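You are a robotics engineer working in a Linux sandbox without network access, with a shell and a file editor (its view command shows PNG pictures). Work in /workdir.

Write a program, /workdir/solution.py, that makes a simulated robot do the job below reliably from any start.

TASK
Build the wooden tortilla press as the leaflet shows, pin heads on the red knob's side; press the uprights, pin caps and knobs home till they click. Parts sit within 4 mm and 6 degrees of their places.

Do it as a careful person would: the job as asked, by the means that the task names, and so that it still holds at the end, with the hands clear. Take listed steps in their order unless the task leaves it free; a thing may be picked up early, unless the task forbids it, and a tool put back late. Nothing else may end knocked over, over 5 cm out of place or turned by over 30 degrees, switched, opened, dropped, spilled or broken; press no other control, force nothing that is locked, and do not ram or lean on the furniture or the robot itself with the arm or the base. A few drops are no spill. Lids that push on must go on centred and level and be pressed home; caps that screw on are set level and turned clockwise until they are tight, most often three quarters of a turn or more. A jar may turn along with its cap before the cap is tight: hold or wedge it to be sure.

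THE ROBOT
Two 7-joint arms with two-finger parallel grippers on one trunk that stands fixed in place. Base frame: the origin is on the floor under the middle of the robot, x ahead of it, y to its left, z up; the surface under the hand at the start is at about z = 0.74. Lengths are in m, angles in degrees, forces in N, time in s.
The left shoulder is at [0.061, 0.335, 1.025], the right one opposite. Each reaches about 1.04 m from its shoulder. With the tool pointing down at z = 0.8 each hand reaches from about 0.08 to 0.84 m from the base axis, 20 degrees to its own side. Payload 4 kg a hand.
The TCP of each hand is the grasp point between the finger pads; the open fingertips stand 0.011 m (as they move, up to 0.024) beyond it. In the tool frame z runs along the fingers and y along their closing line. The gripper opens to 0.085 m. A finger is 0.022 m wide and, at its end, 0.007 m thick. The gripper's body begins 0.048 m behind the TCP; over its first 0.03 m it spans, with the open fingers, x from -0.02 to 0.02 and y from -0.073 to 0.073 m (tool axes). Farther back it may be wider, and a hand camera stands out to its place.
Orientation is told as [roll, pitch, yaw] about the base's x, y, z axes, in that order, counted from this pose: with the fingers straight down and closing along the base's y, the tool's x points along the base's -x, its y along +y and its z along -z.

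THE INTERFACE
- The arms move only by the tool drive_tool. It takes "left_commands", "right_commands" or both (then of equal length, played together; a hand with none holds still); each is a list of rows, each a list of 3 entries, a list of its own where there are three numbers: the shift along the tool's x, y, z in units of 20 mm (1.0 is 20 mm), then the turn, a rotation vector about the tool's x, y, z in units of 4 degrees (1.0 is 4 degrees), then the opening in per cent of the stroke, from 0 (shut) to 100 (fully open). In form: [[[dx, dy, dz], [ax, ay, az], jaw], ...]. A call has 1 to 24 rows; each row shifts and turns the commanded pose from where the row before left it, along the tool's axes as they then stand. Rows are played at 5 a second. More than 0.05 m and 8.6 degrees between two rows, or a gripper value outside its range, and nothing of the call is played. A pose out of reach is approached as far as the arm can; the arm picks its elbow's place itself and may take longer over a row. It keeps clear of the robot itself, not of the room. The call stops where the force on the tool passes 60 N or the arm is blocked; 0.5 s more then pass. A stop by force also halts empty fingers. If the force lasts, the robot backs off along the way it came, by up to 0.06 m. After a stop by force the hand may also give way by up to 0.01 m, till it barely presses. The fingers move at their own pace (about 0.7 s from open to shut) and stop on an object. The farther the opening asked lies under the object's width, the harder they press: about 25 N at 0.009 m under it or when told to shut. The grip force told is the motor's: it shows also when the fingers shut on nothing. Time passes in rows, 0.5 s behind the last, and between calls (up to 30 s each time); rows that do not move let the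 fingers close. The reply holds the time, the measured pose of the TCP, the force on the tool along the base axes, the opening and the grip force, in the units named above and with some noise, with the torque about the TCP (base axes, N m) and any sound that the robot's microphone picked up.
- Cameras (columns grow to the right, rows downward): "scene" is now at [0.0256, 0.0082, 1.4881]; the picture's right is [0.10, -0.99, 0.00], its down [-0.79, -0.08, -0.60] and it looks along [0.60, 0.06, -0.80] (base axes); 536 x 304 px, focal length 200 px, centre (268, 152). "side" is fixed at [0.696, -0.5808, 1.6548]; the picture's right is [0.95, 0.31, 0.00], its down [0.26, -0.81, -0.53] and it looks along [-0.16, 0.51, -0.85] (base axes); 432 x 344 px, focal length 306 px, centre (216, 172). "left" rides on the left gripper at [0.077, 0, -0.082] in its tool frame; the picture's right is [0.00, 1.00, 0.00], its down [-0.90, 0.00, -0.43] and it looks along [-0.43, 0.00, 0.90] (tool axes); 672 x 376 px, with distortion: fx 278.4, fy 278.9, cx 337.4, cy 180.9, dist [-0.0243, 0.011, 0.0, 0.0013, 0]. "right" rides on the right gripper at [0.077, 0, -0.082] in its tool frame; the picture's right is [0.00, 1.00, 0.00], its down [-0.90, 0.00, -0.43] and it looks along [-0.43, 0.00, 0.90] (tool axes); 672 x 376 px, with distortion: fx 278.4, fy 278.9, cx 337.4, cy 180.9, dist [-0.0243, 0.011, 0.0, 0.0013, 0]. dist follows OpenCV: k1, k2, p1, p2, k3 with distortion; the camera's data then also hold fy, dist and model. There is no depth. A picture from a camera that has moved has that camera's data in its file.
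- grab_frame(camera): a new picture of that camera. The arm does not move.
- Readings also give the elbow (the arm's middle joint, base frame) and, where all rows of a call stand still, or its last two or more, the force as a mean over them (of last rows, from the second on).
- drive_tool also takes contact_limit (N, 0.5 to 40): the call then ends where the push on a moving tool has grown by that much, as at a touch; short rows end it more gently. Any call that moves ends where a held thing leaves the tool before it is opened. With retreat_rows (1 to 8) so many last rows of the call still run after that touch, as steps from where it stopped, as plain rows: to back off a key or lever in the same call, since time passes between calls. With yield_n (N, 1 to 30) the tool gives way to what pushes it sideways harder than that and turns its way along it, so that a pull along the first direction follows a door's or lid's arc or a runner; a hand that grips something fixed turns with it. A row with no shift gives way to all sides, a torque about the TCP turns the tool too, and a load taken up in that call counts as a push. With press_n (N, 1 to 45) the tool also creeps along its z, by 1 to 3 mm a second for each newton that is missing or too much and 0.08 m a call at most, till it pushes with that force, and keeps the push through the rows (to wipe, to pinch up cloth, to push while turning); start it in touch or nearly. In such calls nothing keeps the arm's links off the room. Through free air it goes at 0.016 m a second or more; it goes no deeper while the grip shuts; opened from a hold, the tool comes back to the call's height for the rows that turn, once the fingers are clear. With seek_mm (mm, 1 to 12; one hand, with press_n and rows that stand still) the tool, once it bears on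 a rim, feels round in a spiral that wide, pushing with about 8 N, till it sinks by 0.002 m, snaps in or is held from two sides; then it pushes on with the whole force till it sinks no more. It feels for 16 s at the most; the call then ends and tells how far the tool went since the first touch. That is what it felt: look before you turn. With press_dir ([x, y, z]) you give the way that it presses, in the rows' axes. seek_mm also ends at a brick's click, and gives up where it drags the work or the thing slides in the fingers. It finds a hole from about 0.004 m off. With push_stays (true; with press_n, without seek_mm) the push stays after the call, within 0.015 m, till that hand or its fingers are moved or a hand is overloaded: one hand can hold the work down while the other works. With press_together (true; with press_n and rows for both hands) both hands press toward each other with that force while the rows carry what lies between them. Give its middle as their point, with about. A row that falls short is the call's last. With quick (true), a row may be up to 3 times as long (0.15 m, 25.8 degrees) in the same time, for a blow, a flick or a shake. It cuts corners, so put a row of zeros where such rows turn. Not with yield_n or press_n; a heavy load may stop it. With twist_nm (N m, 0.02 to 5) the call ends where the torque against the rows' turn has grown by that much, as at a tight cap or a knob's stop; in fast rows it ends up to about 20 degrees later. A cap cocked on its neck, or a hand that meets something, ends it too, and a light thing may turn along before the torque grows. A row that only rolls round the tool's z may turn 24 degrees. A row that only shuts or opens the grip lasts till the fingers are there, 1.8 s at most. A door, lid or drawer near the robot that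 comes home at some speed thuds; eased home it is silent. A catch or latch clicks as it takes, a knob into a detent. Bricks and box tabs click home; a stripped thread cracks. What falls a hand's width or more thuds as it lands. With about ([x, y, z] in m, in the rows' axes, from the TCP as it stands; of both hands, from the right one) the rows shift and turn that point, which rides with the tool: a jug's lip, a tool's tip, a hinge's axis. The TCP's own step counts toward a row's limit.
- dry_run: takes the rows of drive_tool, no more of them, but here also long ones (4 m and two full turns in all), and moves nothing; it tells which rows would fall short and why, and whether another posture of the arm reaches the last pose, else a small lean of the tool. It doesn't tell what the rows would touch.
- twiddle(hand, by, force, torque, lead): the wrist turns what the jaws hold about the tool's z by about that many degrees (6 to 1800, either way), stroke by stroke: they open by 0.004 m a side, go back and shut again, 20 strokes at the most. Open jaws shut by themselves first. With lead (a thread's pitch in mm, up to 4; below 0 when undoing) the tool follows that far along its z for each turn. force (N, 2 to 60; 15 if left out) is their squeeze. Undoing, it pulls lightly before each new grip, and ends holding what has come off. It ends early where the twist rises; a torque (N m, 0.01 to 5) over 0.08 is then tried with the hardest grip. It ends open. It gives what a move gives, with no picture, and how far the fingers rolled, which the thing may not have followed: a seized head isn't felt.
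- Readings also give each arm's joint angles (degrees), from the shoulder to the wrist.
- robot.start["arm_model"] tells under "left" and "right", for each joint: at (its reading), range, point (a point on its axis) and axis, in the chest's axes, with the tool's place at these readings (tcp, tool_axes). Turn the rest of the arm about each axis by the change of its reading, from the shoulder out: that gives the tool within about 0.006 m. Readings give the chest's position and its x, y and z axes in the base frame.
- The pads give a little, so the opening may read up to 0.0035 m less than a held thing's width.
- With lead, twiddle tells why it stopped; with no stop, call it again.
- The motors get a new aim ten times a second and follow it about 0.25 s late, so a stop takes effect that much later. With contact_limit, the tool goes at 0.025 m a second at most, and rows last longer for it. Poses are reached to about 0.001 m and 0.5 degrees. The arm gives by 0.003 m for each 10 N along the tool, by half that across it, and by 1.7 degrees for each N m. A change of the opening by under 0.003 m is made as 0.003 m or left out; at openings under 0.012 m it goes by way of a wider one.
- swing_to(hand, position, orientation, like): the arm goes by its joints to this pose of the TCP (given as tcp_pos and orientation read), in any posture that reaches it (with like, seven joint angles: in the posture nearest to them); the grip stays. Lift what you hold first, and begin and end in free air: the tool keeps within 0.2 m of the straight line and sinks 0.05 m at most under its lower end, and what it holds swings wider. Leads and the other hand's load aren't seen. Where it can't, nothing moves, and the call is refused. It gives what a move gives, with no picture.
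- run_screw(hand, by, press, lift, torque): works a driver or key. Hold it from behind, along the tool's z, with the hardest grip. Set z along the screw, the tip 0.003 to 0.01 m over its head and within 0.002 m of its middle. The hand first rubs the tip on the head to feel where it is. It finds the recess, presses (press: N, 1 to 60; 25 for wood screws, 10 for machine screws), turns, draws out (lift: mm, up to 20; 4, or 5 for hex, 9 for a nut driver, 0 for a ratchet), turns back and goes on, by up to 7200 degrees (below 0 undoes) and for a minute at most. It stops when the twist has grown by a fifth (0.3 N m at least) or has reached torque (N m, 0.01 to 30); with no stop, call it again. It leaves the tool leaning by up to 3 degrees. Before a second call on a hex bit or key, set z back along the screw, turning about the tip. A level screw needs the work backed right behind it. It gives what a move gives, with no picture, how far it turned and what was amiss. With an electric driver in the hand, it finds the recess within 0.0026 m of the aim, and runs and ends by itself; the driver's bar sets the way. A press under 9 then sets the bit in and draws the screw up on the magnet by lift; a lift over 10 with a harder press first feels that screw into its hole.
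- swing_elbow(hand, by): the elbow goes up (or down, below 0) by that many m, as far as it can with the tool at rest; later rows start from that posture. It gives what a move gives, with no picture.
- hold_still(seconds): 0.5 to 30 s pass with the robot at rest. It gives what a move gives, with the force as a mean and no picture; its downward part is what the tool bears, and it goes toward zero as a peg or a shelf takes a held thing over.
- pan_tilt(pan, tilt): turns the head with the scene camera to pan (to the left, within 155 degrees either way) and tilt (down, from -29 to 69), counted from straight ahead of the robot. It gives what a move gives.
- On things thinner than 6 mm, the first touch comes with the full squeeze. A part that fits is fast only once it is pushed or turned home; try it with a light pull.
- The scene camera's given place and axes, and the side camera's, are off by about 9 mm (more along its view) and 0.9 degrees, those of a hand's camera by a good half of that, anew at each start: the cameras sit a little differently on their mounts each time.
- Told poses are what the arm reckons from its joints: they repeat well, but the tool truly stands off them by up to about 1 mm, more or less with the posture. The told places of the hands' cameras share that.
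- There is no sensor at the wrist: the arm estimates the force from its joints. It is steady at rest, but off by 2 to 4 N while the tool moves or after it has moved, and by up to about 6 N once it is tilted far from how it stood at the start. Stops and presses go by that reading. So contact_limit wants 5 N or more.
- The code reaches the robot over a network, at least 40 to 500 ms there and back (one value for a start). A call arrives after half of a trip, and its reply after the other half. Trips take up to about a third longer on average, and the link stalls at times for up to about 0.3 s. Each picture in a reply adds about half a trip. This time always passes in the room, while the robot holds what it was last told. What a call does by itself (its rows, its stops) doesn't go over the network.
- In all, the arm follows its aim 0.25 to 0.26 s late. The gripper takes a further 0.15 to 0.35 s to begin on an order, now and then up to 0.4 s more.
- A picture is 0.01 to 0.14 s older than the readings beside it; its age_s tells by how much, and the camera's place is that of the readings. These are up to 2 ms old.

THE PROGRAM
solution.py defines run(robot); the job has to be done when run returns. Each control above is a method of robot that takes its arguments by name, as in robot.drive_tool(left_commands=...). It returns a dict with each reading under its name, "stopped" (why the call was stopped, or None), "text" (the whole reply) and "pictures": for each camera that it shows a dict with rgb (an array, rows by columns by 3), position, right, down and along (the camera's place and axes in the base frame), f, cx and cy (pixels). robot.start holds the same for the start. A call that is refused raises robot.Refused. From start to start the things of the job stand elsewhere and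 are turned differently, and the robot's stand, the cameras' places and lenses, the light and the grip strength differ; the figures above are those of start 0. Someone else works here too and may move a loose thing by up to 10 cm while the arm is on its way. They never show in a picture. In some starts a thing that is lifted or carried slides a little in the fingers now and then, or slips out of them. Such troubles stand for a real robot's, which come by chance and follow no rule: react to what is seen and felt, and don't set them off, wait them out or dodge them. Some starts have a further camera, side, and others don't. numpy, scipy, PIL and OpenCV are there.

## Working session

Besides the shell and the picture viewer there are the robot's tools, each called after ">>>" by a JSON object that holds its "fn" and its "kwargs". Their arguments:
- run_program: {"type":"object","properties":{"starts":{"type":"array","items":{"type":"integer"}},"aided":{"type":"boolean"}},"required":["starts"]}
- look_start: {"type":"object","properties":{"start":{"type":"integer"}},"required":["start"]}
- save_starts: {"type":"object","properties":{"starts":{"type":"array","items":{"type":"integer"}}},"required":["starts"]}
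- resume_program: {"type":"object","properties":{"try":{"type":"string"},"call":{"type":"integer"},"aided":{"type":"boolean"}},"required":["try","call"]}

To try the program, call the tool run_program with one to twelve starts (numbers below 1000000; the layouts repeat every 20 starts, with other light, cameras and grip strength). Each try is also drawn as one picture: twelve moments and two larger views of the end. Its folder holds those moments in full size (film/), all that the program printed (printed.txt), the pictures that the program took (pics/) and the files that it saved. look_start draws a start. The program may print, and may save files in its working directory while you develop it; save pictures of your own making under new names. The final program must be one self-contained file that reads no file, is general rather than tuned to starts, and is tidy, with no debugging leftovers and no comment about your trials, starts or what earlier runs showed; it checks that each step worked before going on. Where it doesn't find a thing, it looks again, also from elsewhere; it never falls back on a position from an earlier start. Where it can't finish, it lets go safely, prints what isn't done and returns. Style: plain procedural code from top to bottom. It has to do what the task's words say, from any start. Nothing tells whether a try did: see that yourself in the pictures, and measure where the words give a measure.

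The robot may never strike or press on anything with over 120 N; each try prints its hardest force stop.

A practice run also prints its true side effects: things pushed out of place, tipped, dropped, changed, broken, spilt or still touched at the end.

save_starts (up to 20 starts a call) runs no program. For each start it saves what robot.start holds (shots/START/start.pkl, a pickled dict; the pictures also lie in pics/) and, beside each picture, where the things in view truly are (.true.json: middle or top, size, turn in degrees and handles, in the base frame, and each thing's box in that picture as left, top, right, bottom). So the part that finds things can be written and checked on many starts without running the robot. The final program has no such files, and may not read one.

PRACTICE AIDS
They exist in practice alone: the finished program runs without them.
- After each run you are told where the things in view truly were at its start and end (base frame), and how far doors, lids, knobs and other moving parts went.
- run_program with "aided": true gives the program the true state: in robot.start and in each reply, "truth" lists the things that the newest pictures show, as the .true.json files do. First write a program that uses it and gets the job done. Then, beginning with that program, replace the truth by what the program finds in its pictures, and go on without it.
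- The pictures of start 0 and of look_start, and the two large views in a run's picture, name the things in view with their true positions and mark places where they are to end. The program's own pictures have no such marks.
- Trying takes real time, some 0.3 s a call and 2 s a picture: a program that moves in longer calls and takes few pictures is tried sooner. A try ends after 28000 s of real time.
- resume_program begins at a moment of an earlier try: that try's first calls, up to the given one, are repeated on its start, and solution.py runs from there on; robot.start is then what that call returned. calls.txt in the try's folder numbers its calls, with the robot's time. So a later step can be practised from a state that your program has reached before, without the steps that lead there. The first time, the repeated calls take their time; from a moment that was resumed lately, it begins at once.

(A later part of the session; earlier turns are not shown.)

```bash
cd /workdir && cat p4_arm.py
```

```text
# ---------------------------------------------------------------- what is known

NOW = {}        # the robot and its latest readings
ARM = {}        # each arm's joints
PARTS = {}      # the pose of every part that is not in a hand
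HELD = {}       # hand: (part, its pose in the tool frame)
BUILT = {}      # the parts on the base, and their poses in its frame
LOST = {}       # the last known poses of the parts that are missing
HOME = []       # the parts that are fully in their places, in the order of the steps
TABLE = {"z": 0.74}


def need(condition, trouble):
    if not condition:
        raise RuntimeError(trouble)


def act(control, **arguments):
    NOW.update(getattr(NOW["robot"], control)(**arguments))
    NOW["clicked"] = NOW.get("clicked") or any(line.startswith("heard") and ("snap" in line or "click" in line)
                                               for line in NOW["text"].splitlines())
    return NOW


def tool(hand):
    rotation = Rotation.from_euler("xyz", NOW[hand + "_orientation"], degrees=True).as_matrix()
    return frame(rotation @ TOOL_DOWN, NOW[hand + "_tcp_pos"])


def gap(hand):
    return NOW[hand + "_finger_gap"]


def force(hand):
    return np.array(NOW[hand + "_force"])


def joints(hand):
    return np.radians(NOW[hand + "_joint angles"])


def load(hand):
    return HELD[hand][0] if hand in HELD else None


def holds_on(hand):
    return abs(gap(hand) - NOW[hand + " grasp"]["width"] + 0.001) < 0.005


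def check_hold(hand):
    need(hand not in HELD or holds_on(hand), f"the {load(hand)} has slipped out of the fingers")


def world():
    return {**PARTS, **{name: tool(hand) @ grip for hand, (name, grip) in HELD.items()}}


def snap(hand):
    drive(hand, [], rest=1)
    picture = act("grab_frame", camera=hand)["pictures"][hand]
    tools = {h: tool(h) for h in HANDS}
    axes = np.array([picture["right"], picture["down"], picture["along"]]).T
    tools[hand][:3, :3] = Rotation.from_matrix(axes @ CAMERA_AXES.T).as_matrix()
    return make_view(hand, picture, tools, {h: gap(h) for h in HANDS})


# ---------------------------------------------------------------- the arms' joints

UPPER_ARM, FOREARM, WRIST = 0.4208, 0.3143, 0.3095
SWIVELS = np.radians(np.arange(-40, 81, 10))
STATION_YAWS = (0, 50, -50, 100, -100)


def load_arms(start):
    chest = frame(np.array(start["chest axes"]).T, start["chest position"])
    for hand in HANDS:
        told = start["arm_model"][hand]
        point, axis = carry(chest, np.array(told["point"])), unit(np.array(told["axis"]) @ chest[:3, :3].T)
        ARM[hand] = {"at": np.radians(told["at"]), "range": np.radians(told["range"]), "point": point, "axis": axis,
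                     "tool": chest @ frame(np.array(told["tool_axes"]).T, told["tcp"]),
                     "shoulder": np.append(point[0, :2], point[1, 2]), "sense": np.sign(axis[0, 2]),
                     "side": 1 if hand == "left" else -1}


def forward(hand, angles):
    """For rows of joint angles: the tool's rotation and place, each joint's axis and place."""
    arm, axes, points = ARM[hand], [], []
    rotation, offset = np.tile(np.eye(3), (len(angles), 1, 1)), 0
    for j in range(7):
        axes.append(rotation @ arm["axis"][j])
        points.append(rotation @ arm["point"][j] + offset)
        rotation = rotation @ Rotation.from_rotvec(np.outer(angles[:, j] - arm["at"][j], arm["axis"][j])).as_matrix()
        offset = points[-1] - rotation @ arm["point"][j]
    return rotation @ arm["tool"][:3, :3], rotation @ arm["tool"][:3, 3] + offset, np.stack(axes, 1), np.stack(points, 1)


def follow(hand, angles, paths):
    """The joint angles along each path, with the least joint motion, as the robot moves them."""
    track = []
    for goal in paths.transpose(1, 0, 2, 3):
        for _ in range(3):
            rotation, place, axes, points = forward(hand, angles)
            error = np.hstack([goal[:, :3, 3] - place, rotvec(goal[:, :3, :3] @ rotation.transpose(0, 2, 1))])
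            jacobian = np.concatenate([np.cross(axes, place[:, None] - points), axes], axis=2)
            step = jacobian @ np.linalg.solve(jacobian.transpose(0, 2, 1) @ jacobian + 2e-5 * np.eye(6), error[..., None])
            angles = angles + np.clip(step[..., 0], -0.4, 0.4)
        track.append(np.where(np.abs(error).max(1, keepdims=True) < 0.003, angles, 9.0))
    return np.stack(track, 1)


def leeway(hand, angles):
    """How many degrees each joint is from the end of its useful range."""
    low, high = ARM[hand]["range"].T
    return np.degrees(np.minimum(angles - low, high - angles)) - (0, 15, 0, 8, 0, 0, 0)


def strain(hand, angles):
    """A cost for joints near their ends; infinite where they pass them."""
    margin = leeway(hand, angles)
    cost = (np.maximum(0, 1 - margin / (20, 20, 20, 20, 20, 12, 20)) ** 2).sum(-1)
    return np.where(margin.min(-1) > 2, cost, np.inf)


def postures(hand, poses):
    """Joint angles that reach each pose, for every swivel of the elbow, and their costs."""
    def angle(a, b, about):
        return np.arctan2((np.cross(a, b) * about).sum(-1), (a * b).sum(-1))

    arm = ARM[hand]
    along, across = poses[:, None, :3, 2], poses[:, None, :3, 1]
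    line = poses[:, None, :3, 3] - WRIST * along - arm["shoulder"]
    span = np.linalg.norm(line, axis=-1, keepdims=True)
    ahead = (span ** 2 + UPPER_ARM ** 2 - FOREARM ** 2) / (2 * span)
    outward = unit(np.cross(EZ, line))
    bulge = np.cos(SWIVELS)[:, None] * np.cross(unit(line), outward) + np.sin(SWIVELS)[:, None] * outward * arm["side"]
    upper = unit(ahead * unit(line) + np.sqrt(np.maximum(UPPER_ARM ** 2 - ahead ** 2, 1e-8)) * bulge)
    fore = unit(line - UPPER_ARM * upper)
    shoulder, elbow, wrist = unit(np.cross(EZ, upper)), unit(np.cross(upper, fore)), unit(np.cross(fore, along))
    angles = np.stack([angle(EY, shoulder, EZ) * arm["sense"], angle(EZ, upper, shoulder),
                       -angle(shoulder, elbow, upper) * arm["sense"], angle(upper, fore, elbow),
                       -angle(elbow, wrist, fore) * arm["sense"], angle(fore, along, wrist),
                       -angle(wrist, -across, along) * arm["sense"]], axis=-1)
    awkward = 0.25 * (SWIVELS - 0.3) ** 2 + np.exp(-(angles[..., 5] / 0.3) ** 2)
    return angles, np.where(span[..., 0] < UPPER_ARM + FOREARM, strain(hand, angles) + awkward, np.inf)


# ---------------------------------------------------------------- free space

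CELL, MAP_CORNER, MAP_CELLS = 0.0015, np.array([0.0, -0.9]), (800, 1200)
MARGINS = (0.0015, 0.0045, 0.009, 0.018)
CLOUDS = {}


def heights(poses):
    """The height of the table and of the given parts, over a grid."""
    top = np.full(MAP_CELLS, TABLE["z"], np.float32)
    for pose, body in placed_solids(poses, poses):
        cells = (carry(pose, body["corners"])[:, :2] - MAP_CORNER) / CELL
        (i0, j0), (i1, j1) = np.clip([cells.min(0), cells.max(0) + 2], 0, MAP_CELLS).astype(int)
        x, y = np.arange(i0, i1)[:, None] * CELL + MAP_CORNER[0], np.arange(j0, j1) * CELL + MAP_CORNER[1]
        low, high = np.full((i1 - i0, j1 - j0), -9.0), np.full((i1 - i0, j1 - j0), 9.0)
        for plane in body["planes"] @ inv(pose):
            level = -(plane[0] * x + plane[1] * y + plane[3]) / (plane[2] if abs(plane[2]) > 1e-6 else 1e-6)
            low, high = (np.maximum(low, level), high) if plane[2] < -1e-6 else (low, np.minimum(high, level))
        top[i0:i1, j0:j1] = np.maximum(top[i0:i1, j0:j1], np.where(high >= low, high, 0))
    return top


def height_at(top, points):
    i, j = (np.clip((points[..., k] - MAP_CORNER[k]) / CELL + 0.5, 0, MAP_CELLS[k] - 1).astype(np.int32) for k in (0, 1))
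    return top[i, j]


def ground(without=None):
    """Height maps of all parts but one, widened by each of the margins."""
    top = heights({name: pose for name, pose in world().items() if name != without})
    if "board" in PARTS:
        i, j = ((PARTS["board"][:2, 3] + (-0.08, 0.22) - MAP_CORNER) / CELL).astype(int)
        top[i:, j:] = np.maximum(top[i:, j:], TABLE["z"] + 0.22)    # other people's things, beside the parts board
    maps = []
    for before, margin in zip((0,) + MARGINS, MARGINS):
        width = 2 * round((margin - before) / CELL) + 1
        top = cv2.dilate(top, cv2.getStructuringElement(cv2.MORPH_ELLIPSE, (width, width)))
        maps.append(top)
    return maps


def hand_cloud(opening):
    """Points on the fingers, and on the rest of the hand, in the tool frame."""
    key = round(opening, 3)
    if key not in CLOUDS:
        fingers = [solid(points) for points in finger_bodies(key)]
        CLOUDS[key] = skin(fingers[:4], 0.003), np.vstack([skin(fingers[4:], 0.008), HAND_SKIN])
    return CLOUDS[key]


def burden(hand):
    """Points on the hand and on what it holds, in the tool frame."""
    return np.vstack(hand_cloud(gap(hand)) + ((carry(HELD[hand][1], part_cloud(load(hand))),) if hand in HELD else ()))


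def part_cloud(name):
    if kind(name) not in CLOUDS:
        CLOUDS[kind(name)] = skin(shape(name)["solids"], 0.008 if kind(name) == "plate" else 0.004)
    return CLOUDS[kind(name)]


HAND_SKIN = skin([solid(points) for points in HAND_BODIES], 0.012)


def headroom(top, poses, cloud):
    """For each pose, how far the cloud's lowest point is over the height map."""
    result = np.zeros(len(poses))
    for k in range(0, len(poses), 200):
        some = poses[k:k + 200].astype(np.float32)
        points = (some[:, :3, :3] @ cloud.T.astype(np.float32) + some[:, :3, 3:]).transpose(0, 2, 1)
        result[k:k + 200] = (points[..., 2] - height_at(top, points)).min(1)
    return result


def crowding(maps, poses, opening):
    """A cost for a hand that comes near to things; infinite where it would touch them."""
    fingers, body = hand_cloud(opening)
    total = np.zeros(len(poses))
    for cloud, levels, prices in ((body, maps[1:], (1.0, 0.35, 0.0)), (fingers, maps[:3], (0.8, 0.3, 0.0))):
        cost, alive = np.full(len(poses), np.inf), np.flatnonzero(np.isfinite(total))
        for level, (top, price) in enumerate(zip(levels, prices)):
            alive = alive[headroom(top, poses[alive], cloud) > (0.003 + 0.004 * level if cloud is body else 0.0007)]
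            cost[alive] = price
        total += cost
    return total


def limb(tool_poses, elbows):
    """Balls that cover a hand and its forearm: their middles for each pose, and their radii."""
    balls = np.array([[0, 0, 0, 0.03], [0, 0.035, -0.06, 0.042], [0, -0.035, -0.06, 0.042], [0.08, 0, -0.1, 0.027],
                      [0.05, 0, -0.156, 0.055]] + [[0, 0, -z, 0.052] for z in np.linspace(0.11, WRIST, 5)])
    hand = balls[:, :3] @ tool_poses[:, :3, :3].transpose(0, 2, 1) + tool_poses[:, None, :3, 3]
    forearm = hand[:, -1:] + np.linspace(0.2, 1, 5)[:, None] * (elbows[:, None] - hand[:, -1:])
    return np.hstack([hand, forearm]), np.append(balls[:, 3], np.full(5, 0.055))


def arms_apart(one, other):
    (a, a_radius), (b, b_radius) = one, other
    return (np.linalg.norm(a[:, :, None] - b[:, None], axis=-1) - a_radius[:, None] - b_radius).min((1, 2))


def resting_limb(hand):
    return limb(tool(hand)[None], np.array([NOW[hand + "_elbow"]]))


# ---------------------------------------------------------------- moving

def line(a, b, step=0.04, degrees=8.0):
    """Poses from a (left out) to b."""
    distance, angle = apart(a, b)
    shares = np.linspace(0, 1, int(max(distance / step, angle / degrees)) + 2)[1:]
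    about = rotvec(a[:3, :3].T @ b[:3, :3])
    return [frame(a[:3, :3] @ Rotation.from_rotvec(about * s).as_matrix(), a[:3, 3] + (b[:3, 3] - a[:3, 3]) * s) for s in shares]


def chain(poses, step=0.04):
    return [poses[0]] + [pose for a, b in zip(poses, poses[1:]) for pose in line(a, b, step)]


def rows_along(start, path, jaw):
    return [[list(a[:3, :3].T @ (b[:3, 3] - a[:3, 3]) / 0.02), list(np.degrees(rotvec(a[:3, :3].T @ b[:3, :3])) / 4), jaw]
            for a, b in zip([start] + list(path), path)]


def jaw(hand):
    return NOW.get(hand + " jaw", 100.0)


def still_rows(hand, count):
    return [[[0, 0, 0], [0, 0, 0], jaw(hand)]] * count


def drive(hand, path, rest=0, **options):
    """Plays the path, and so many still rows behind it; tells whether it ran to its end."""
    rows = rows_along(tool(hand), list(path), jaw(hand)) + still_rows(hand, rest)
    for k in range(0, len(rows), 24):
        if act("drive_tool", **{hand + "_commands": rows[k:k + 24]}, **options)["stopped"]:
            return False
    return True


def slide(hand, goal, step=0.03, **options):
    return drive(hand, line(tool(hand), goal, step), **options)


def settle(hand, goal):
    """Takes up the last millimetre that friction and load leave."""
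    for _ in range(3):
        distance, angle = apart(tool(hand), goal)
        if distance < 0.0004 and angle < 0.3:
            break
        slide(hand, goal, rest=2)


def set_jaws(hand, opening):
    NOW[hand + " jaw"] = float(np.clip(opening / STROKE * 100, 0, 100))
    drive(hand, [], rest=3)


def wrist_span(hand, pose):
    return pose[:3, 3] - WRIST * pose[:3, 2] - ARM[hand]["shoulder"]


def within_reach(hand, pose, least, most):
    """The pose, moved level towards or from the shoulder till the wrist is within these distances of it."""
    out = wrist_span(hand, pose)
    flat = np.linalg.norm(out[:2])
    return moved(pose, out * (1, 1, 0) * (np.clip(flat, *np.sqrt(np.maximum(np.square([least, most]) - out[2] ** 2, (0, 0.1)))) / flat - 1))


def flight(hand, a, b, long_way, maps, cloud):
    """A path from a to b that rises clear of everything, rolling the tool the short or the long way round."""
    lean = np.cross(a[:3, 2], b[:3, 2])
    lean = unit(lean) * np.arctan2(np.linalg.norm(lean), a[:3, 2] @ b[:3, 2])
    roll = rotvec(a[:3, :3].T @ Rotation.from_rotvec(-lean).as_matrix() @ b[:3, :3])[2]
    roll -= long_way * np.copysign(2 * np.pi, roll)
    count = int(max(apart(a, b)[0] / 0.035, np.degrees(np.hypot(roll, np.linalg.norm(lean))) / 7.5)) + 2
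    level = [frame(Rotation.from_rotvec(lean * s).as_matrix() @ a[:3, :3] @ turn(EZ, np.degrees(roll) * s)[:3, :3],
                   a[:3, 3] + (b[:3, 3] - a[:3, 3]) * s) for s in np.linspace(0, 1, count)]
    spans = [np.linalg.norm(wrist_span(hand, pose)) for pose in (a, b)]
    for lift in np.arange(0, 0.33, 0.02):
        floor = min(a[2, 3], b[2, 3]) + lift
        raised = [within_reach(hand, moved(p, EZ * max(0, floor - p[2, 3])), min(0.42, *spans), max(0.705, *spans)) for p in level]
        if headroom(maps[-1], np.array(raised), cloud).min() > 0.022:
            path = [a] + raised[:1] * 2 * bool(lift) + raised[1:] + raised[-1:] * bool(lift) + [b]
            return chain(path, 0.045)[1:]
    return None


def path_cost(hand, angles, path, work):
    """What it costs the arm to play the path, and the work behind it, from these joint angles."""
    poses = np.array(list(path) + list(work))
    track = follow(hand, angles[None], poses[None])[0]
    costs = strain(hand, track)
    if not np.isfinite(costs).all():
        return np.inf
    elbows = forward(hand, track)[3][:, 3]
    room = arms_apart(limb(poses, elbows), resting_limb(OTHER[hand]))
    if room.min() < min(0.012, room[0] - 0.002) or elbows[:, 2].min() < TABLE["z"] + 0.24:
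        return np.inf
    singular = np.exp(-(track[len(path):, 5] / 0.25) ** 2).max() + 3 * (track[-1, 5] < 0)
    return costs[len(path):].max() + 0.3 * costs.max() + singular + 0.006 * len(path)


def passes_dry_run(hand, path):
    kept = [path[k] for k in np.unique(np.linspace(0, len(path) - 1, 24).round().astype(int))]
    try:
        reply = NOW["robot"].dry_run(**{hand + "_commands": rows_along(tool(hand), kept, jaw(hand))})
    except NOW["robot"].Refused:
        return False
    return hand + " hand would fall short" not in reply


def station(hand, pose, yaw):
    """A pose like this one but more upright, high up before the arm's own shoulder, where it can swing freely."""
    excess = np.degrees(np.arccos(np.clip(-pose[2, 2], -1, 1))) - 25
    rotation = (turn(EZ, yaw) @ turn(np.cross(EZ, pose[:3, 2]), max(excess, 0)) @ pose)[:3, :3]
    return frame(rotation, np.array([0.44, 0.30 * ARM[hand]["side"], TABLE["z"] + 0.33]) + 0.17 * rotation[:, 2] * (1, 1, 0))


def entries(hand, work, maps, cloud):
    """Joint angles at a station from which the arm reaches the work, each after its cost; the best first."""
    angles, costs = postures(hand, work[-1][None])
    seeds = angles[0][[k for k in np.argsort(costs[0])[:8] if np.isfinite(costs[0, k])]]
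    found = []
    for yaw in STATION_YAWS if len(seeds) else ():
        there = station(hand, work[0], yaw)
        back = flight(hand, work[0], there, False, maps, cloud)
        if back and sum(entry[0] < 0.6 for entry in found) < 4:
            starts = follow(hand, seeds, np.array([work[::-1] + back] * len(seeds)))[:, -1]
            found += [(path_cost(hand, start, back[::-1], work), start) for start in starts]
    return sorted(found, key=lambda entry: entry[0])


def way_out(hand, maps, cloud):
    """A path to a station, or else just high enough to swing from there; None if there is neither."""
    here = tool(hand)
    ends = [station(hand, here, yaw) for yaw in STATION_YAWS]
    ends += [within_reach(hand, frame(end[:3, :3], np.append(here[:2, 3], end[2, 3])), 0.42, 0.68) for end in ends + [frame(here[:3, :3], ends[0][:3, 3])]]
    paths = (flight(hand, here, end, False, maps, cloud) for end in ends)
    return next((path for path in paths if path and np.isfinite(path_cost(hand, joints(hand), path[:-1], path[-1:]))), None)


def loosen(hand, maps, cloud):
    """Takes an arm that is caught near the ends of its joints a short way to where it is freer and higher."""
    here, most = tool(hand), np.array([0.12, 0.12, 0.15, 0.6, 0.6, 0.6])
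    twists = most * np.random.default_rng(0).uniform((-1, -1, -0.3, -1, -1, -1), 1, (500, 6)) * np.linspace(0.3, 1, 500)[:, None]
    paths = np.array([[twisted(here, share * twist, here[:3, 3]) for share in np.linspace(0.1, 1, 10)] for twist in twists])
    tracks = follow(hand, np.tile(joints(hand), (len(paths), 1)), paths)
    costs = strain(hand, tracks[:, -1]) - 3 * twists[:, 2] + paths[:, -1, 2, 2]
    costs[(leeway(hand, tracks) < np.minimum(leeway(hand, joints(hand)), 2) - 0.5).any((1, 2))] = np.inf
    for k in np.argsort(costs)[:np.isfinite(costs).sum()]:
        room = arms_apart(limb(paths[k], forward(hand, tracks[k])[3][:, 3]), resting_limb(OTHER[hand]))
        clear = headroom(maps[1], np.array([here, *paths[k]]), cloud)
        if room.min() > min(0.012, room[0] - 0.002) and clear.min() > min(0.01, clear[0] - 0.001):
            return drive(hand, paths[k], rest=1)
    return False


def swing_to(hand, angles):
    rotation, place = forward(hand, angles[None])[:2]
    try:
        act("swing_to", hand=hand, position=list(place[0]), like=list(np.degrees(angles)),
            orientation=list(Rotation.from_matrix(rotation[0] @ TOOL_DOWN).as_euler("xyz", degrees=True)))
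    except NOW["robot"].Refused:
        return False
    return True


def swing(hand, work, maps, cloud, to_beat):
    """Changes the arm's posture at its station for one that suits the work, if that costs less than to_beat.
    Where the robot finds no way, other postures are tried, and then a way through the middle."""
    better = [angles for cost, angles in entries(hand, work, maps, cloud) if cost + 0.7 < to_beat]
    if not better:
        return False
    away = way_out(hand, maps, cloud)
    for _ in range(2):
        if away is None and loosen(hand, maps, cloud):
            away = way_out(hand, maps, cloud)
    if away is None or not drive(hand, away):
        return False
    if not any(swing_to(hand, angles) for angles in better[:4]):
        halfway, costs = postures(hand, station(hand, frame(TOOL_DOWN), 0)[None] @ [turn(EZ, yaw) for yaw in range(0, 360, 30)])
        nearest = (costs + np.abs(halfway - (joints(hand) + better[0]) / 2).sum(-1)).argmin()
        if swing_to(hand, halfway.reshape(-1, 7)[nearest]):
            any(swing_to(hand, angles) for angles in better[:8])
    return True


def go(hand, poses, maps=None):
    """Takes the tool over everything to the first pose, in a posture that also reaches the others."""
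    maps, cloud, work = maps or ground(load(hand)), burden(hand), chain(list(poses), 0.02)
    for may_swing in (True, False):
        check_hold(hand)
        paths = [flight(hand, tool(hand), work[0], long_way, maps, cloud) for long_way in (False, True)]
        options = sorted(((path_cost(hand, joints(hand), path, work), path) for path in paths if path), key=lambda o: o[0])
        best = options[0][0] if options else np.inf
        if may_swing and best > 0.9 and swing(hand, work, maps, cloud, best):
            continue
        for cost, path in options:
            if np.isfinite(cost) and passes_dry_run(hand, path + work):
                drive(hand, path, rest=1)
                check_hold(hand)
                distance, angle = apart(tool(hand), work[0])
                return distance < 0.008 and angle < 3
        if not (may_swing and np.isfinite(best) and swing(hand, work, maps, cloud, np.inf)):
            break
    return False


def park(hand):
    """Takes the hand to its own side: an empty one clear of the table, a full one low over it."""
    side = ARM[hand]["side"]
    places = np.array([(0.26, 0.56 * side, TABLE["z"] + 0.31)])
    if hand in HELD:
        places = box((0.5, 0.58), PARTS["base"][1, 3] + side * np.array([0.28, 0.33]), TABLE["z"] + np.arange(0.07, 0.25, 0.04))
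    if np.linalg.norm(tool(hand)[:3, 3] - places, axis=1).min() > 0.03:
        poses = np.array([frame(at=place) @ turn(EZ, yaw) @ frame(TOOL_DOWN) for place in places for yaw in range(0, 360, 30)])
        go_to_best(hand, poses, 5 * poses[:, 2, 3])


def go_to_best(hand, poses, costs):
    """Goes to one of the poses: a cheap one that suits the arm and isn't far from how it stands."""
    maps = ground(load(hand))
    angles, prices = postures(hand, poses)
    prices = prices + 0.12 * np.abs(angles - joints(hand)).sum(-1)
    costs = costs + prices.min(1)
    order = np.array([k for k in np.argsort(costs)[:1500] if np.isfinite(costs[k])], int)
    order = order[headroom(maps[-1], poses[order], burden(hand)) > 0.015]
    elbows = forward(hand, angles[order, prices[order].argmin(1)])[3][:, 3] if len(order) else np.zeros((0, 3))
    order = order[arms_apart(limb(poses[order], elbows), resting_limb(OTHER[hand])) > 0.03]
    tried = []
    for pose in poses[order]:
        if len(tried) < 9 and all(apart(pose, other)[1] > 20 + 8 * len(tried) for other in tried):
            tried.append(pose)
            if go(hand, [pose], maps):
                return True
    return False


def view_poses(hand, target, distance, rays, prices):
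    """Tool poses from which the camera sees the target along one of the rays, clear of the fingers, and their costs."""
    poses, costs = [], []
    for row in (-0.3, -0.1, 0.1):
        sight = MOUNT[hand][:3, :3] @ unit(np.array([0, row, 1]))
        for ray, price in zip(rays, prices):
            aligned = frame(Rotation.align_vectors([ray], [sight])[0].as_matrix())
            for roll in range(0, 360, 30):
                poses.append(frame(at=target - distance * ray) @ turn(ray, roll) @ aligned @ frame(at=-MOUNT[hand][:3, 3]))
                costs.append(price + abs(row + 0.1))
    return np.array(poses), np.array(costs)


def look(hand, target, distance, direction):
    """A picture of the target from about that distance and direction, or None if the arm can't get there."""
    rays = unit(direction + np.vstack([np.column_stack([circle(tilt, 8), np.zeros(8)]) for tilt in (0.2, 0.45, 0.8)] + [np.zeros(3)]))
    if not go_to_best(hand, *view_poses(hand, target, distance, rays, 6 * (1 - rays @ direction))):
        return None
    return snap(hand)


def look_across(hand):
    """A picture of the held part by the other hand's camera, from across this one's line of sight;
    None if the other hand is at work or can't get there."""
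    other = OTHER[hand]
    if tool(other)[2, 3] < TABLE["z"] + 0.16:
        return None
    points = carry(tool(hand) @ HELD[hand][1], shape(load(hand))["at"])
    target = points.mean(0)
    in_the_way = placed_solids(PARTS, PARTS) + [(tool(hand), solid(body)) for body in finger_bodies(gap(hand)) + HAND_BODIES]
    rays = unit(np.array([(x, y, -slope) for x, y in circle(1, 12) for slope in (0.4, 0.9, 1.8)]))
    prices = (3 * np.abs(rays @ unit(target - (tool(hand) @ MOUNT[hand])[:3, 3])) + rays[:, 1] * ARM[other]["side"]
              + [4 * hidden(points, target - 0.25 * ray, in_the_way, 0.001).mean() for ray in rays])
    set_jaws(other, STROKE)
    near, far = view_poses(other, target, 0.21, rays, prices), view_poses(other, target, 0.29, rays, prices + 0.4)
    view = snap(other) if go_to_best(other, *map(np.concatenate, zip(near, far))) else None
    park(other)
    return view
```

```bash
cd /workdir && cat p5_a_plan.py && sed -n 332,342p p5_c_task.py
```

```text
# ---------------------------------------------------------------- choosing grasps

LEANS = (0, 15, 30, 38, 45, 52, 60, 75, 90)
HOVER = 0.05
FAILED = []     # the choices with which the present step went wrong
LAYOVER = 1.0   # the cost of laying a part down to take it anew
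PICK_ROOM = ((0.007, 0.0), (0.004, 0.4), (0.0025, 0.9))     # room beside each finger, and its cost
RELEASE_ROOM = ((0.004, 0.0), (0.002, 0.3), (0.0, 0.9))


def pinches(width, centre, across, leans, floors=((),), price=0.0):
    """Grasps in the part's frame. The pads meet the centre, the tool comes down the part's z and leans
    about the closing line. The fingertips are lifted clear of each set of floors: (normal, level)."""
    grasps = []
    for lean in leans:
        along = turn(across, lean)[:3, :3] @ -EZ
        for planes in floors:
            tip, lifted = np.array(centre) + 0.009 * along, 0.0
            for normal, level in planes:
                lift = max(0.0, level + 0.0018 + 0.011 * abs(np.cross(across, along) @ normal) - tip @ normal)
                tip, lifted = tip + lift * normal, lifted + lift
            for closing in (across, -across):
                pose = frame(np.column_stack([np.cross(closing, along), closing, along]), tip - tip_reach(width) * along)
                if not any(np.allclose(pose, grasp["pose"]) for grasp in grasps):
                    grasps.append({"pose": pose, "width": width, "price": price + 30 * lifted, "final": True})
    return grasps


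def upright_grasps(levels):
    shoulder, face, edge = (EZ, 0), (EX, -0.009), (-EY, -0.018)
    grasps = []
    for z, price in levels:
        grasps += pinches(0.036, (0, 0, z), EY, LEANS + (110, 130), ((shoulder,), (shoulder, face)), price)
        grasps += pinches(0.018, (0, 0, z + 0.005), EX, LEANS + (110,), ((shoulder,), (shoulder, edge)), price)
    return grasps


def round_grasps(width, z, top, floor):
    side = (EX, -width / 2)
    return (pinches(width, (0, 0, z), EY, LEANS, (floor, floor + (side,)))
            + pinches(width, (0, 0, z), EY, (110, 135) if floor else (105,), ((side, (-EZ, -top)),)))


def beam_grasps(centre, floor, hole_side, price=0.0):
    """Grasps across a bar along y; those that turn the camera towards the part's hole cost less."""
    grasps = pinches(0.024, centre, EX, (-30, -15, 0, 15, 30), (((EZ, floor),),), price)
    for grasp in grasps:
        grasp["price"] += 0.8 * (grasp["pose"][1, 0] * hole_side < 0) + 0.5 * abs(grasp["pose"][1, 2])
    return grasps


def carrying(grasps, about):
    """Grasps that serve only to lay the part down elsewhere, given in a frame that is turned within the part's."""
    return [{**grasp, "pose": about @ grasp["pose"], "final": False} for grasp in grasps]


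def pin_grasps(shaft):
    by_shaft = [grasp for z in (0.025, 0.55 * shaft, shaft - 0.016) for grasp in pinches(0.010, (0, z, 0.0058), EX, (0,), price=0.7)]
    return round_grasps(0.022, 0.006, PIN_HEAD, ()) + carrying(by_shaft, turn(EX, -90))


GRASPS = {
    "base": [grasp for x, y in ((CHEEK_X, SLOT_Y), (POST_X, -SLOT_Y)) for grasp in pinches(2 * x - 0.0126, (0, y, 0.005), EX, (0,))],
    "cheek": upright_grasps([(0.014, 0)]),
    "post": upright_grasps([(0.035, 0), (0.054, 0.1), (0.014, 0.3)]),
    "plate": beam_grasps((0, 0.022, 0.034), 0.021, 1),
    "lever": ([grasp for y, price in ((0.075, 0), (0.12, 0.3), (0.17, 0.8)) for grasp in beam_grasps((0, y, 0), -0.011, -1, price)]
              + [grasp for y in (0.12, 0.09, 0.15) for roll in (90, -90)
                 for grasp in carrying(pinches(0.026, (0, y, 0.0105), EX, (0,), price=20 * abs(y - 0.12)), turn(EY, roll))]),
    "long pin": pin_grasps(PIN_SHAFT["long pin"]),
    "short pin": pin_grasps(PIN_SHAFT["short pin"]),
    "cap": (round_grasps(0.022, 0.008, CAP_HEIGHT, ((EZ, 0.001),))
            + pinches(0.022, (0, 0, 0.008), EY, LEANS[2:], (((EZ, 0.001), (EX, -0.0075)),), 0.7)
            + carrying(pinches(CAP_HEIGHT, (0, -CAP_HEIGHT / 2, 0.002), EY, (0,), price=0.5), turn(EX, -90))),
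    "red knob": round_grasps(0.028, 0.021, 0.0278, ((EZ, 0),)),
    "green knob": round_grasps(0.042, 0.024, 0.0358, ((EZ, 0),)),
}


def lies_round(name, pose):
    return kind(name) in ROUND and abs(pose[2, 2]) < 0.7


def twins(name):
    """The turns that leave the part looking the same."""
    count = 24 if kind(name) in ROUND else 2 if kind(name) in ("cheek", "post") else 1
    return np.array([turn(EZ, 360 * k / count) for k in range(count)])


def rate(hand, stops, widths, rooms, maps):
    """What it costs the hand to be at each column of tool poses in turn, and the opening to use there."""
    level = (np.abs(stops[0][:, 2, 1]) < 0.3) | (len(stops) > 1)     # fingers that come straight down must close level
    costs, openings = np.where((stops[0][:, 2, 2] < -0.1) & level, 0.0, np.inf), widths.copy()
    for poses in stops + [shift(0, 0, HOVER) @ stops[0]]:
        alive = np.flatnonzero(np.isfinite(costs))
        if len(alive):
            angles, prices = postures(hand, poses[alive])
            costs[alive] = np.maximum(costs[alive], (prices + 0.05 * np.abs(angles - joints(hand)).sum(-1)).min(1))
    costs += 0.3 * (1 + stops[0][:, 2, 2]) ** 2
    for width in np.unique(widths):
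        alive = np.flatnonzero(np.isfinite(costs) & (widths == width))
        shut = np.max([crowding(maps, poses[alive], width) for poses in stops], axis=0)
        costs[alive[np.isinf(shut)]] = np.inf
        alive, shut = alive[np.isfinite(shut)], shut[np.isfinite(shut)]
        spread = np.array([np.maximum(shut, crowding(maps, stops[-1][alive], width + 2 * room)) + price for room, price in rooms])
        costs[alive] += spread.min(0)
        openings[alive] += 2 * np.maximum(np.array(rooms)[spread.argmin(0), 0], 0.0013)
    return costs, openings


def holds(hand, name, grasps, courses, rooms, maps):
    """For each grasp, its best tool poses along the part's course: cost, tool poses and opening.
    A course is a list of the part's poses; there is one for each grasp."""
    turns, offsets = twins(name), np.array([grasp["pose"] for grasp in grasps])
    stops = [(stop[:, None] @ turns @ offsets[:, None]).reshape(-1, 4, 4) for stop in np.swapaxes(courses, 0, 1)]
    costs, openings = rate(hand, stops, np.repeat([grasp["width"] for grasp in grasps], len(turns)), rooms, maps)
    best = costs.reshape(len(grasps), -1).argmin(1) + len(turns) * np.arange(len(grasps))
    return costs[best], np.swapaxes(stops, 0, 1)[best], openings[best]


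def at_rest(hand, name, grasps, pose, rooms, maps):
    return holds(hand, name, grasps, np.array([[pose]] * len(grasps)), rooms, maps)


def easiest(name, rooms=PICK_ROOM):
    """The cheapest way to take hold of the part, whatever comes of it."""
    grasps, maps, choices = GRASPS[kind(name)], ground(name), []
    for hand in HANDS:
        costs, stops, openings = at_rest(hand, name, grasps, PARTS[name], rooms, maps)
        choices += [{"cost": cost + grasp["price"], "name": name, "hand": hand, "grasp": grasp, "tool": stop[0], "opening": opening}
                    for cost, grasp, stop, opening in zip(costs, grasps, stops, openings)]
    return min(choices, key=lambda choice: choice["cost"])


def travel(name):
    """How far the part moves along its z from the first touch till it is home."""
    return PIN_SHAFT.get(name, {"cheek": TENON, "post": TENON, "plate": 0.034, "lever": 0.031, "cap": 0.013}.get(kind(name), PEG_HEIGHT))


def course(name, grasp, goal):
    """Where the part waits before its place, and how far in the fingers can take it."""
    lowest = carry(grasp["pose"], hand_cloud(grasp["width"])[0])[:, 2].min()
    short = max(0.0, 0.004 - lowest) if abs(goal[2, 2]) < 0.5 else 0.0
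    return [goal @ shift(0, 0, travel(name) + 0.005), goal @ shift(0, 0, short)]


def at_goal(hand, name, grasps, goal, maps):
    costs, stops, openings = holds(hand, name, grasps, np.array([course(name, grasp, goal) for grasp in grasps]), RELEASE_ROOM, maps)
    return np.where([grasp["final"] for grasp in grasps], costs, np.inf), stops, openings


def pokes(hand, face, maps, most=90, by=(0, 0, 0)):
    """Poses in which the shut fingertips touch the face's origin to push along its -z, best first, and their costs.
    The tool leans by so many degrees at most, and has room to move sideways by the given shift."""
    poses, prices, tip = [], [], tip_reach(0.0)
    for lean in [lean for lean in (0, 20, 30, 45, 60, 75, 90) if lean <= most]:
        for side in (1, -1):
            touch = np.array([side * 0.011 * (lean > 0), 0, tip - 0.005 * (lean == 90)])
            for roll in range(0, 360, 15):
                poses.append(face @ turn(EZ, roll) @ turn(EY, 180 - side * lean) @ frame(at=-touch))
                prices.append(0.004 * lean)
    poses = np.array(poses)
    stops = [frame(at=face[:3, 2] * out + share * np.array(by)) @ poses for out, share in ((0.015, 0), (0.004, 0.5), (0.004, 1), (0.004, 0))]
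    costs = rate(hand, stops, np.zeros(len(poses)), ((0, 0),), maps)[0] + prices
    order = np.argsort(costs)[:np.isfinite(costs).sum()]
    return poses[order], costs[order]


def layovers(name, maps, count=12):
    """Poses in which the part may be laid down, to be taken anew: on level places with much room about them,
    well inside the table and near to both arms."""
    part, cell = shape(name), CELL / 0.3
    top = cv2.resize(maps[0], None, fx=0.3, fy=0.3, interpolation=cv2.INTER_NEAREST)
    spots = MAP_CORNER + cell * np.indices(top.shape).transpose(1, 2, 0)
    on_table = np.zeros(top.shape, np.uint8)
    cv2.fillConvexPoly(on_table, ((TABLE["outline"][:, :2] - MAP_CORNER) / cell)[:, ::-1].astype(np.int32), 1)
    on_table = cv2.erode(on_table, np.ones((9, 9)))
    away, places = np.linalg.norm((spots - (0.5, 0.0)) * (1, 0.7), axis=2), []
    for level in [TABLE["z"]] + [PARTS[n][2, 3] for n in ("block", "board") if n in PARTS]:
        flat = cv2.distanceTransform(on_table * (np.abs(top - level) < 0.002), cv2.DIST_L2, 5) * cell
        free = cv2.distanceTransform(np.uint8(top < level + 0.008), cv2.DIST_L2, 5) * cell
        score = np.minimum(free, 0.12) + np.minimum(flat, np.linalg.norm(part["size"]) / 2 + 0.025) - 0.3 * away
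        places.append((np.where(flat > np.median(part["size"]) / 2 + 0.01, score, -9), level, flat))
    poses = []
    for _ in range(count):
        score, level, flat = max(places, key=lambda place: place[0].max())
        spot = spots[np.unravel_index(score.argmax(), score.shape)]
        for rest in RESTING.get(kind(name), [np.eye(4)])[:2] if score.max() > -9 else ():
            under = -((part["corners"] - part["middle"]) @ rest[2, :3]).min()
            for yaw in [0] if kind(name) in ROUND and rest[2, 2] > 0.99 else range(0, 360, 30):
                pose = frame(at=np.append(spot, level + under)) @ turn(EZ, yaw) @ rest @ frame(at=-part["middle"])
                cells = np.round((carry(pose, part_cloud(name))[:, :2] - MAP_CORNER) / cell).astype(int)
                if flat[tuple(cells.T)].min() > 0.007:
                    poses.append(pose)
        for score, _, _ in places:
            score[np.linalg.norm(spots - spot, axis=2) < 0.07] = -9
    return poses


def doubts(hand, name, grasps):
    """Further costs for the hand, and for the grasps, with which this step has gone wrong more than once."""
    failed = [choice["grasp"]["pose"] for choice in FAILED if (choice["hand"], choice["name"]) == (hand, name)]
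    alike = np.array([sum(apart(pose, grasp["pose"])[1] < 12 for pose in failed) for grasp in grasps])
    return 0.3 * max(len(failed) - 1, 0) + 0.7 * np.maximum(alike - 1, 0)


def plan(name, goal, extra):
    """The cheapest way to get the part to its goal: cost, hand, grasp, its tool pose and opening, and the pose
    at which to lay the part down first, if any. Extra holds a further cost for each hand that might place it."""
    maps, grasps = ground(name), GRASPS[kind(name)]
    prices = np.array([grasp["price"] for grasp in grasps])
    picks = {hand: at_rest(hand, name, grasps, PARTS[name], PICK_ROOM, maps) for hand in HANDS}
    starts = {hand: picks[hand][0] + prices + doubts(hand, name, grasps) for hand in HANDS}
    ends = {hand: at_goal(hand, name, grasps, goal, maps)[0] + prices + doubts(hand, name, grasps) + extra[hand] for hand in HANDS}

    def option(hand, costs, layover=None):
        k = costs.argmin()
        return {"cost": costs[k], "pick": min(s.min() for s in starts.values()), "name": name, "hand": hand, "grasp": grasps[k], "tool": picks[hand][1][k, 0],
                "opening": picks[hand][2][k], "layover": layover}

    def resting_costs(hand, costs, pose, rooms):
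        """The costs, with that of having each grasp at the pose added."""
        usable = np.flatnonzero(np.isfinite(costs))
        total = np.full(len(grasps), np.inf)
        if len(usable):
            total[usable] = costs[usable] + at_rest(hand, name, [grasps[k] for k in usable], pose, rooms, maps)[0]
        return total

    best = min((option(hand, picks[hand][0] + ends[hand]) for hand in HANDS), key=lambda o: o["cost"])
    least = LAYOVER + min(costs.min() for costs in starts.values()) + min(costs.min() for costs in ends.values())
    for pose in layovers(name, maps) if least + 0.5 < best["cost"] else ():
        onward = min(resting_costs(hand, ends[hand], pose, PICK_ROOM[:2]).min() for hand in HANDS)
        for hand in HANDS if LAYOVER + onward < best["cost"] else ():
            costs = resting_costs(hand, starts[hand], pose, RELEASE_ROOM) + LAYOVER + onward
            best = min(best, option(hand, costs, pose), key=lambda o: o["cost"])
        if best["cost"] < least + 0.5:
            break
    return best


def clear_slides(name, shifts):
    """Those of the shifts along which the part can slide over the table without meeting anything."""
    top, part = heights({n: pose for n, pose in PARTS.items() if n not in (*with_riders(name, PARTS[name]), "leaflet")}), shape(name)
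    inner = part["middle"] + (part_cloud(name) - part["middle"]) * (1 - 0.003 / part["size"])
    cloud, outline = carry(PARTS[name], inner), np.float32(TABLE["outline"][:, :2])
    edge = np.linalg.norm(part["size"]) / 2
    return [by for by in shifts
            if headroom(top, np.array([frame(at=by * s + 0.003 * EZ) for s in np.linspace(0.1, 1, 12)]), cloud).min() > 0
            and cv2.pointPolygonTest(outline, tuple((cloud.mean(0) + by)[:2]), True) > edge]


def slide_ways(name):
    """The directions in which the part can be slid; a round one on its side would roll, except along its axis."""
    ways = np.column_stack([circle(1), np.zeros(24)])
    return ways[np.abs(ways @ unit(PARTS[name][:3, 2] * (1, 1, 0))) > 0.93] if lies_round(name, PARTS[name]) else ways


def best_slide(name):
    """The cost and the shift of the best slide that takes the part to where it can be grasped."""
    maps, grasps, best = ground(name), GRASPS[kind(name)], (np.inf, ())
    prices = np.array([grasp["price"] for grasp in grasps])
    under = carry(PARTS[name], part_cloud(name))[:, 2].min()
    for length in (0.025, 0.045, 0.07, 0.10, 0.14, 0.19):
        for by in clear_slides(name, length * slide_ways(name)) if 12 * length < best[0] else ():
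            if height_at(maps[0], middle_of(name) + np.outer((0.5, 1, 1.2), by)).min() < under - 0.008:
                continue
            cost = min((at_rest(hand, name, grasps, moved(PARTS[name], by), PICK_ROOM[:1], maps)[0] + prices).min() for hand in HANDS)
            best = min(best, (cost + 12 * length, tuple(by)))
    return best


def tool_for(hand, job, out):
    """The tool's pose when the held part stands so far out from its place."""
    return goal_of(job) @ shift(0, 0, out) @ job["spin"] @ inv(HELD[hand][1])


def line_up(hand, job):
    """Sets the held part just before its place, by two pictures of both."""
    out = travel(load(hand))
    sight(hand, "base", ON_BASE)
```

```bash
cd /workdir && cat t60.py && cat fake.py && cat ed.py && cat par.sh
```

```text
import sys; src=open('fake.py').read().split("if __name__")[0].replace("%4==0","%4==7"); exec(src)
_sw=swing; _drive=drive
def swing(hand,work,maps,cloud,to_beat):
    n=NOW['robot'].swings; r=_sw(hand,work,maps,cloud,to_beat)
    if r and hand in HELD: print('   LOADED',load(hand),'%.1f'%to_beat,[f.name for f in traceback.extract_stack() if f.name in('bring','lay_down','park')],end='')
    return r
def dbg(*a):
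    if a[0]=='TROUBLE': print(*a)
for S in [int(a) for a in sys.argv[1:] if a[0]!='-']: trial(S)
"""offline kinematic stand-in: tests the planning only"""
import sys,time,traceback
exec(open('dev.py').read())
VERB='-v' in sys.argv
class Refused(Exception): pass
class Fake:
    Refused=Refused
    def __init__(s,start):
        s.start=start; s.q={h:np.radians(start[h+'_joint angles']) for h in HANDS}; s.jaw={h:100. for h in HANDS}; s.t=0; s.calls=0; s.swings=0; s.loaded_swings=0; s.notes=[]; s.low=9
        s.pose={h:s.fk(h) for h in HANDS}
    def fk(s,h):
        R,p,_,_=forward(h,s.q[h][None]); return frame(R[0],p[0])
    def reply(s):
        r={'stopped':None,'text':'','clock':s.t,'pictures':{}}
        for h in HANDS:
            P=s.pose[h]; r[h+'_tcp_pos']=list(P[:3,3]); r[h+'_orientation']=list(Rotation.from_matrix(P[:3,:3]@TOOL_DOWN).as_euler('xyz',degrees=True))
            r[h+'_joint angles']=list(np.degrees(s.q[h])); r[h+'_elbow']=list(forward(h,s.q[h][None])[3][0,3]); r[h+'_force']=[0,0,0]; r[h+'_gripper_force']=0
            r[h+'_finger_gap']=max(s.jaw[h]/100*STROKE, NOW.get(h+' grasp',{'width':0})['width'] if h in HELD or s.__dict__.get('grab')==h else 0)
        return r
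    def drive_tool(s,left_commands=None,right_commands=None,**o):
        s.calls+=1
        for h,rows in (('left',left_commands),('right',right_commands)):
            if not rows: continue
            assert len(rows)<=24
            path=[]; P=s.pose[h]
            for d,a,j in rows:
                if np.linalg.norm(d)*.02>.05 or np.linalg.norm(a)*4>8.6: raise Refused('row too long')
                P=P@frame(Rotation.from_rotvec(np.radians(np.array(a)*4.)).as_matrix(),np.array(d)*.02); path.append(P); s.jaw[h]=j
            tr=follow(h,s.q[h][None],np.array(path)[None])[0]
            lo,hi=ARM[h]['range'].T; ok=((tr>lo)&(tr<hi)).all(1)
            if not ok.all():
                s.notes.append('short %s in %s'%(h,[f.name for f in traceback.extract_stack()][-6:-3]))
                k=np.argmin(ok)
                if k: s.q[h]=tr[k-1]; s.pose[h]=path[k-1]
            else: s.q[h]=tr[-1]; s.pose[h]=P
            if any(np.linalg.norm(r[0])>0 for r in rows):
                st=[f.name for f in traceback.extract_stack()]
                if not any(n in st for n in ('feel','drag','shift_both','draw_base_near','leave_end')) and st[-5:-3]!=['release','slide']:
                    top=heights({n:p for n,p in world().items() if n!=load(h)}); g=s.reply()[h+'_finger_gap']
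                    hr=headroom(top,np.array(path),np.vstack(hand_cloud(g))).min()
                    if hr<0: s.notes.append('hit %.0f %s in %s'%(hr*1000,h,st[-7:-3]))
        s.t+=len(left_commands or right_commands)*.2+.8
        r=s.reply()
        if o.get('press_n',0)>30 or (left_commands and right_commands): r['text']='heard: snap'
        return r
    def swing_elbow(s,hand,by):
        a,c=postures(hand,s.pose[hand][None]); a=a[0]; z=forward(hand,a)[3][:,3,2]; z0=forward(hand,s.q[hand][None])[3][0,3,2]
        ok=np.isfinite(c[0])&(a[:,5]*s.q[hand][5]>0)&(np.abs(a-s.q[hand]).max(1)<1.6)&(z<z0+by)&(z>z0); s.notes.append('elbow')
        if ok.any(): s.q[hand]=follow(hand,a[ok][z[ok].argmax()][None],s.pose[hand][None,None])[0,0]
        return s.reply()
    def dry_run(s,**k): s.calls+=1; return {}
    def swing_to(s,hand,position,orientation,like):
        if int(abs(np.sum(like)-np.degrees(s.q[hand]).sum()))%4==0: s.notes.append('refused'); raise Refused('no way')
        s.q[hand]=np.radians(like); s.pose[hand]=s.fk(hand); s.t+=6; s.calls+=1; s.swings+=1; s.loaded_swings+=hand in HELD; return s.reply()
def dbg(*a):
    if VERB and a[0] not in('felt','shut','sits','pressed home','pushed','squeeze','eased','start') or a[0] in('TROUBLE','drag'): print('   ',*[np.round(x,3) if isinstance(x,(np.ndarray,float)) else x for x in a])
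    if a[0]=='take': STAT.append('%s%s:%.1f%s'%(a[2][0],a[1].split()[0][:2] if 'knob' in a[1] or 'pin' in a[1] else a[1][:2],a[4],'L' if a[-1] else ''))
    if a[0]=='drag': STAT.append('DRAG')
def checkpoint(*a,**k): pass
def rel(*a): return ''
def F(h): return ''
def truth_of(n): return ''
def lean_of(p): return round(float(np.degrees(np.arccos(np.clip(-p[2,2],-1,1)))))
def dev_start(r,steps): return 'start'
def snap(hand): return {'id':0}
def confirm(*a,**k): return True
def confirm_hinged(*a): pass
def refit(*a,**k): return 1,None
def check_grip(*a): return True
def holds_on(h): return True
_lo=look_over
def look_over(hand,name,job):
    _lo(hand,name,job)
    if kind(name)=='cap': note(name,seated(name,job))
def take_stock(o): survey(o)
def get_bearings(o):
    survey(o)
    for hand in HANDS[::-1]:
        park(OTHER[hand]); side=ARM[hand]['side']
        for x,y in ((0.8, 0), (0.1, -0.8 * side), (-0.3, 0.2 * side), (0.4, 0.6 * side)): look(hand, middle_of("base"), 0.25, unit(np.array([x, y, -1.0])))
MOST_TROUBLES=2
if '-a' in sys.argv:
    _lu=line_up
    def snap(hand): return {'id':0,'eye':(tool(hand)@MOUNT[hand])[:3,3]}
    def line_up(hand,job):
        _lu(hand,job)
        if kind(load(hand)) not in ('cap','plate','lever'):
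            v=look_across(hand); t=carry(tool(hand)@HELD[hand][1],shape(load(hand))['at']).mean(0)
            STAT.append('<none>' if v is None else '<%.2f>'%abs(unit(t-v['eye'])@unit(t-snap(hand)['eye'])))
def trial(s,change=None):
    global STAT
    STAT=[]; setup(s); HELD.clear(); BUILT.clear(); HOME.clear(); FAILED.clear(); NOW.clear()
    if change: change()
    st=ld('shots/%d/start.pkl'%s); r=Fake(st); st={**st,**r.reply()}; r.start=st; t=time.time(); print('START',s,end=' ',flush=True)
    run(r); print('  t=%.0f cpu=%.0f calls=%d swings=%d/%d'%(r.t,time.time()-t,r.calls,r.swings,r.loaded_swings),' '.join(STAT),*sorted(set(r.notes)),sep=' | ',flush=True); return r
if __name__=='__main__':
    for s in [int(a) for a in sys.argv[1:] if a[0]!='-']: trial(s)
def sub(f,a,b,n=1):
    s=open(f).read(); assert s.count(a)>=1,(f,a); assert n==0 or s.count(a)==1,("many",f,a); open(f,'w').write(s.replace(a,b))
def between(f,a,b,new):
    s=open(f).read(); i=s.index(a); j=s.index(b,i) if b else len(s); open(f,'w').write(s[:i]+new+s[j:])
#!/bin/bash
# par.sh script a b c ... : splits the arguments over two processes
export OMP_NUM_THREADS=1 OPENBLAS_NUM_THREADS=1 OPENCV_FOR_THREADS_NUM=1
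s=$1; shift; A=(); B=(); i=0; for x in "$@"; do if [[ $x == -* ]]; then A+=($x); B+=($x); elif (( i++ % 2 == 0 )); then A+=($x); else B+=($x); fi; done
python3 $s "${A[@]}" > o1.txt 2>&1 & python3 $s "${B[@]}" > o2.txt 2>&1; wait; cat o1.txt o2.txt
```

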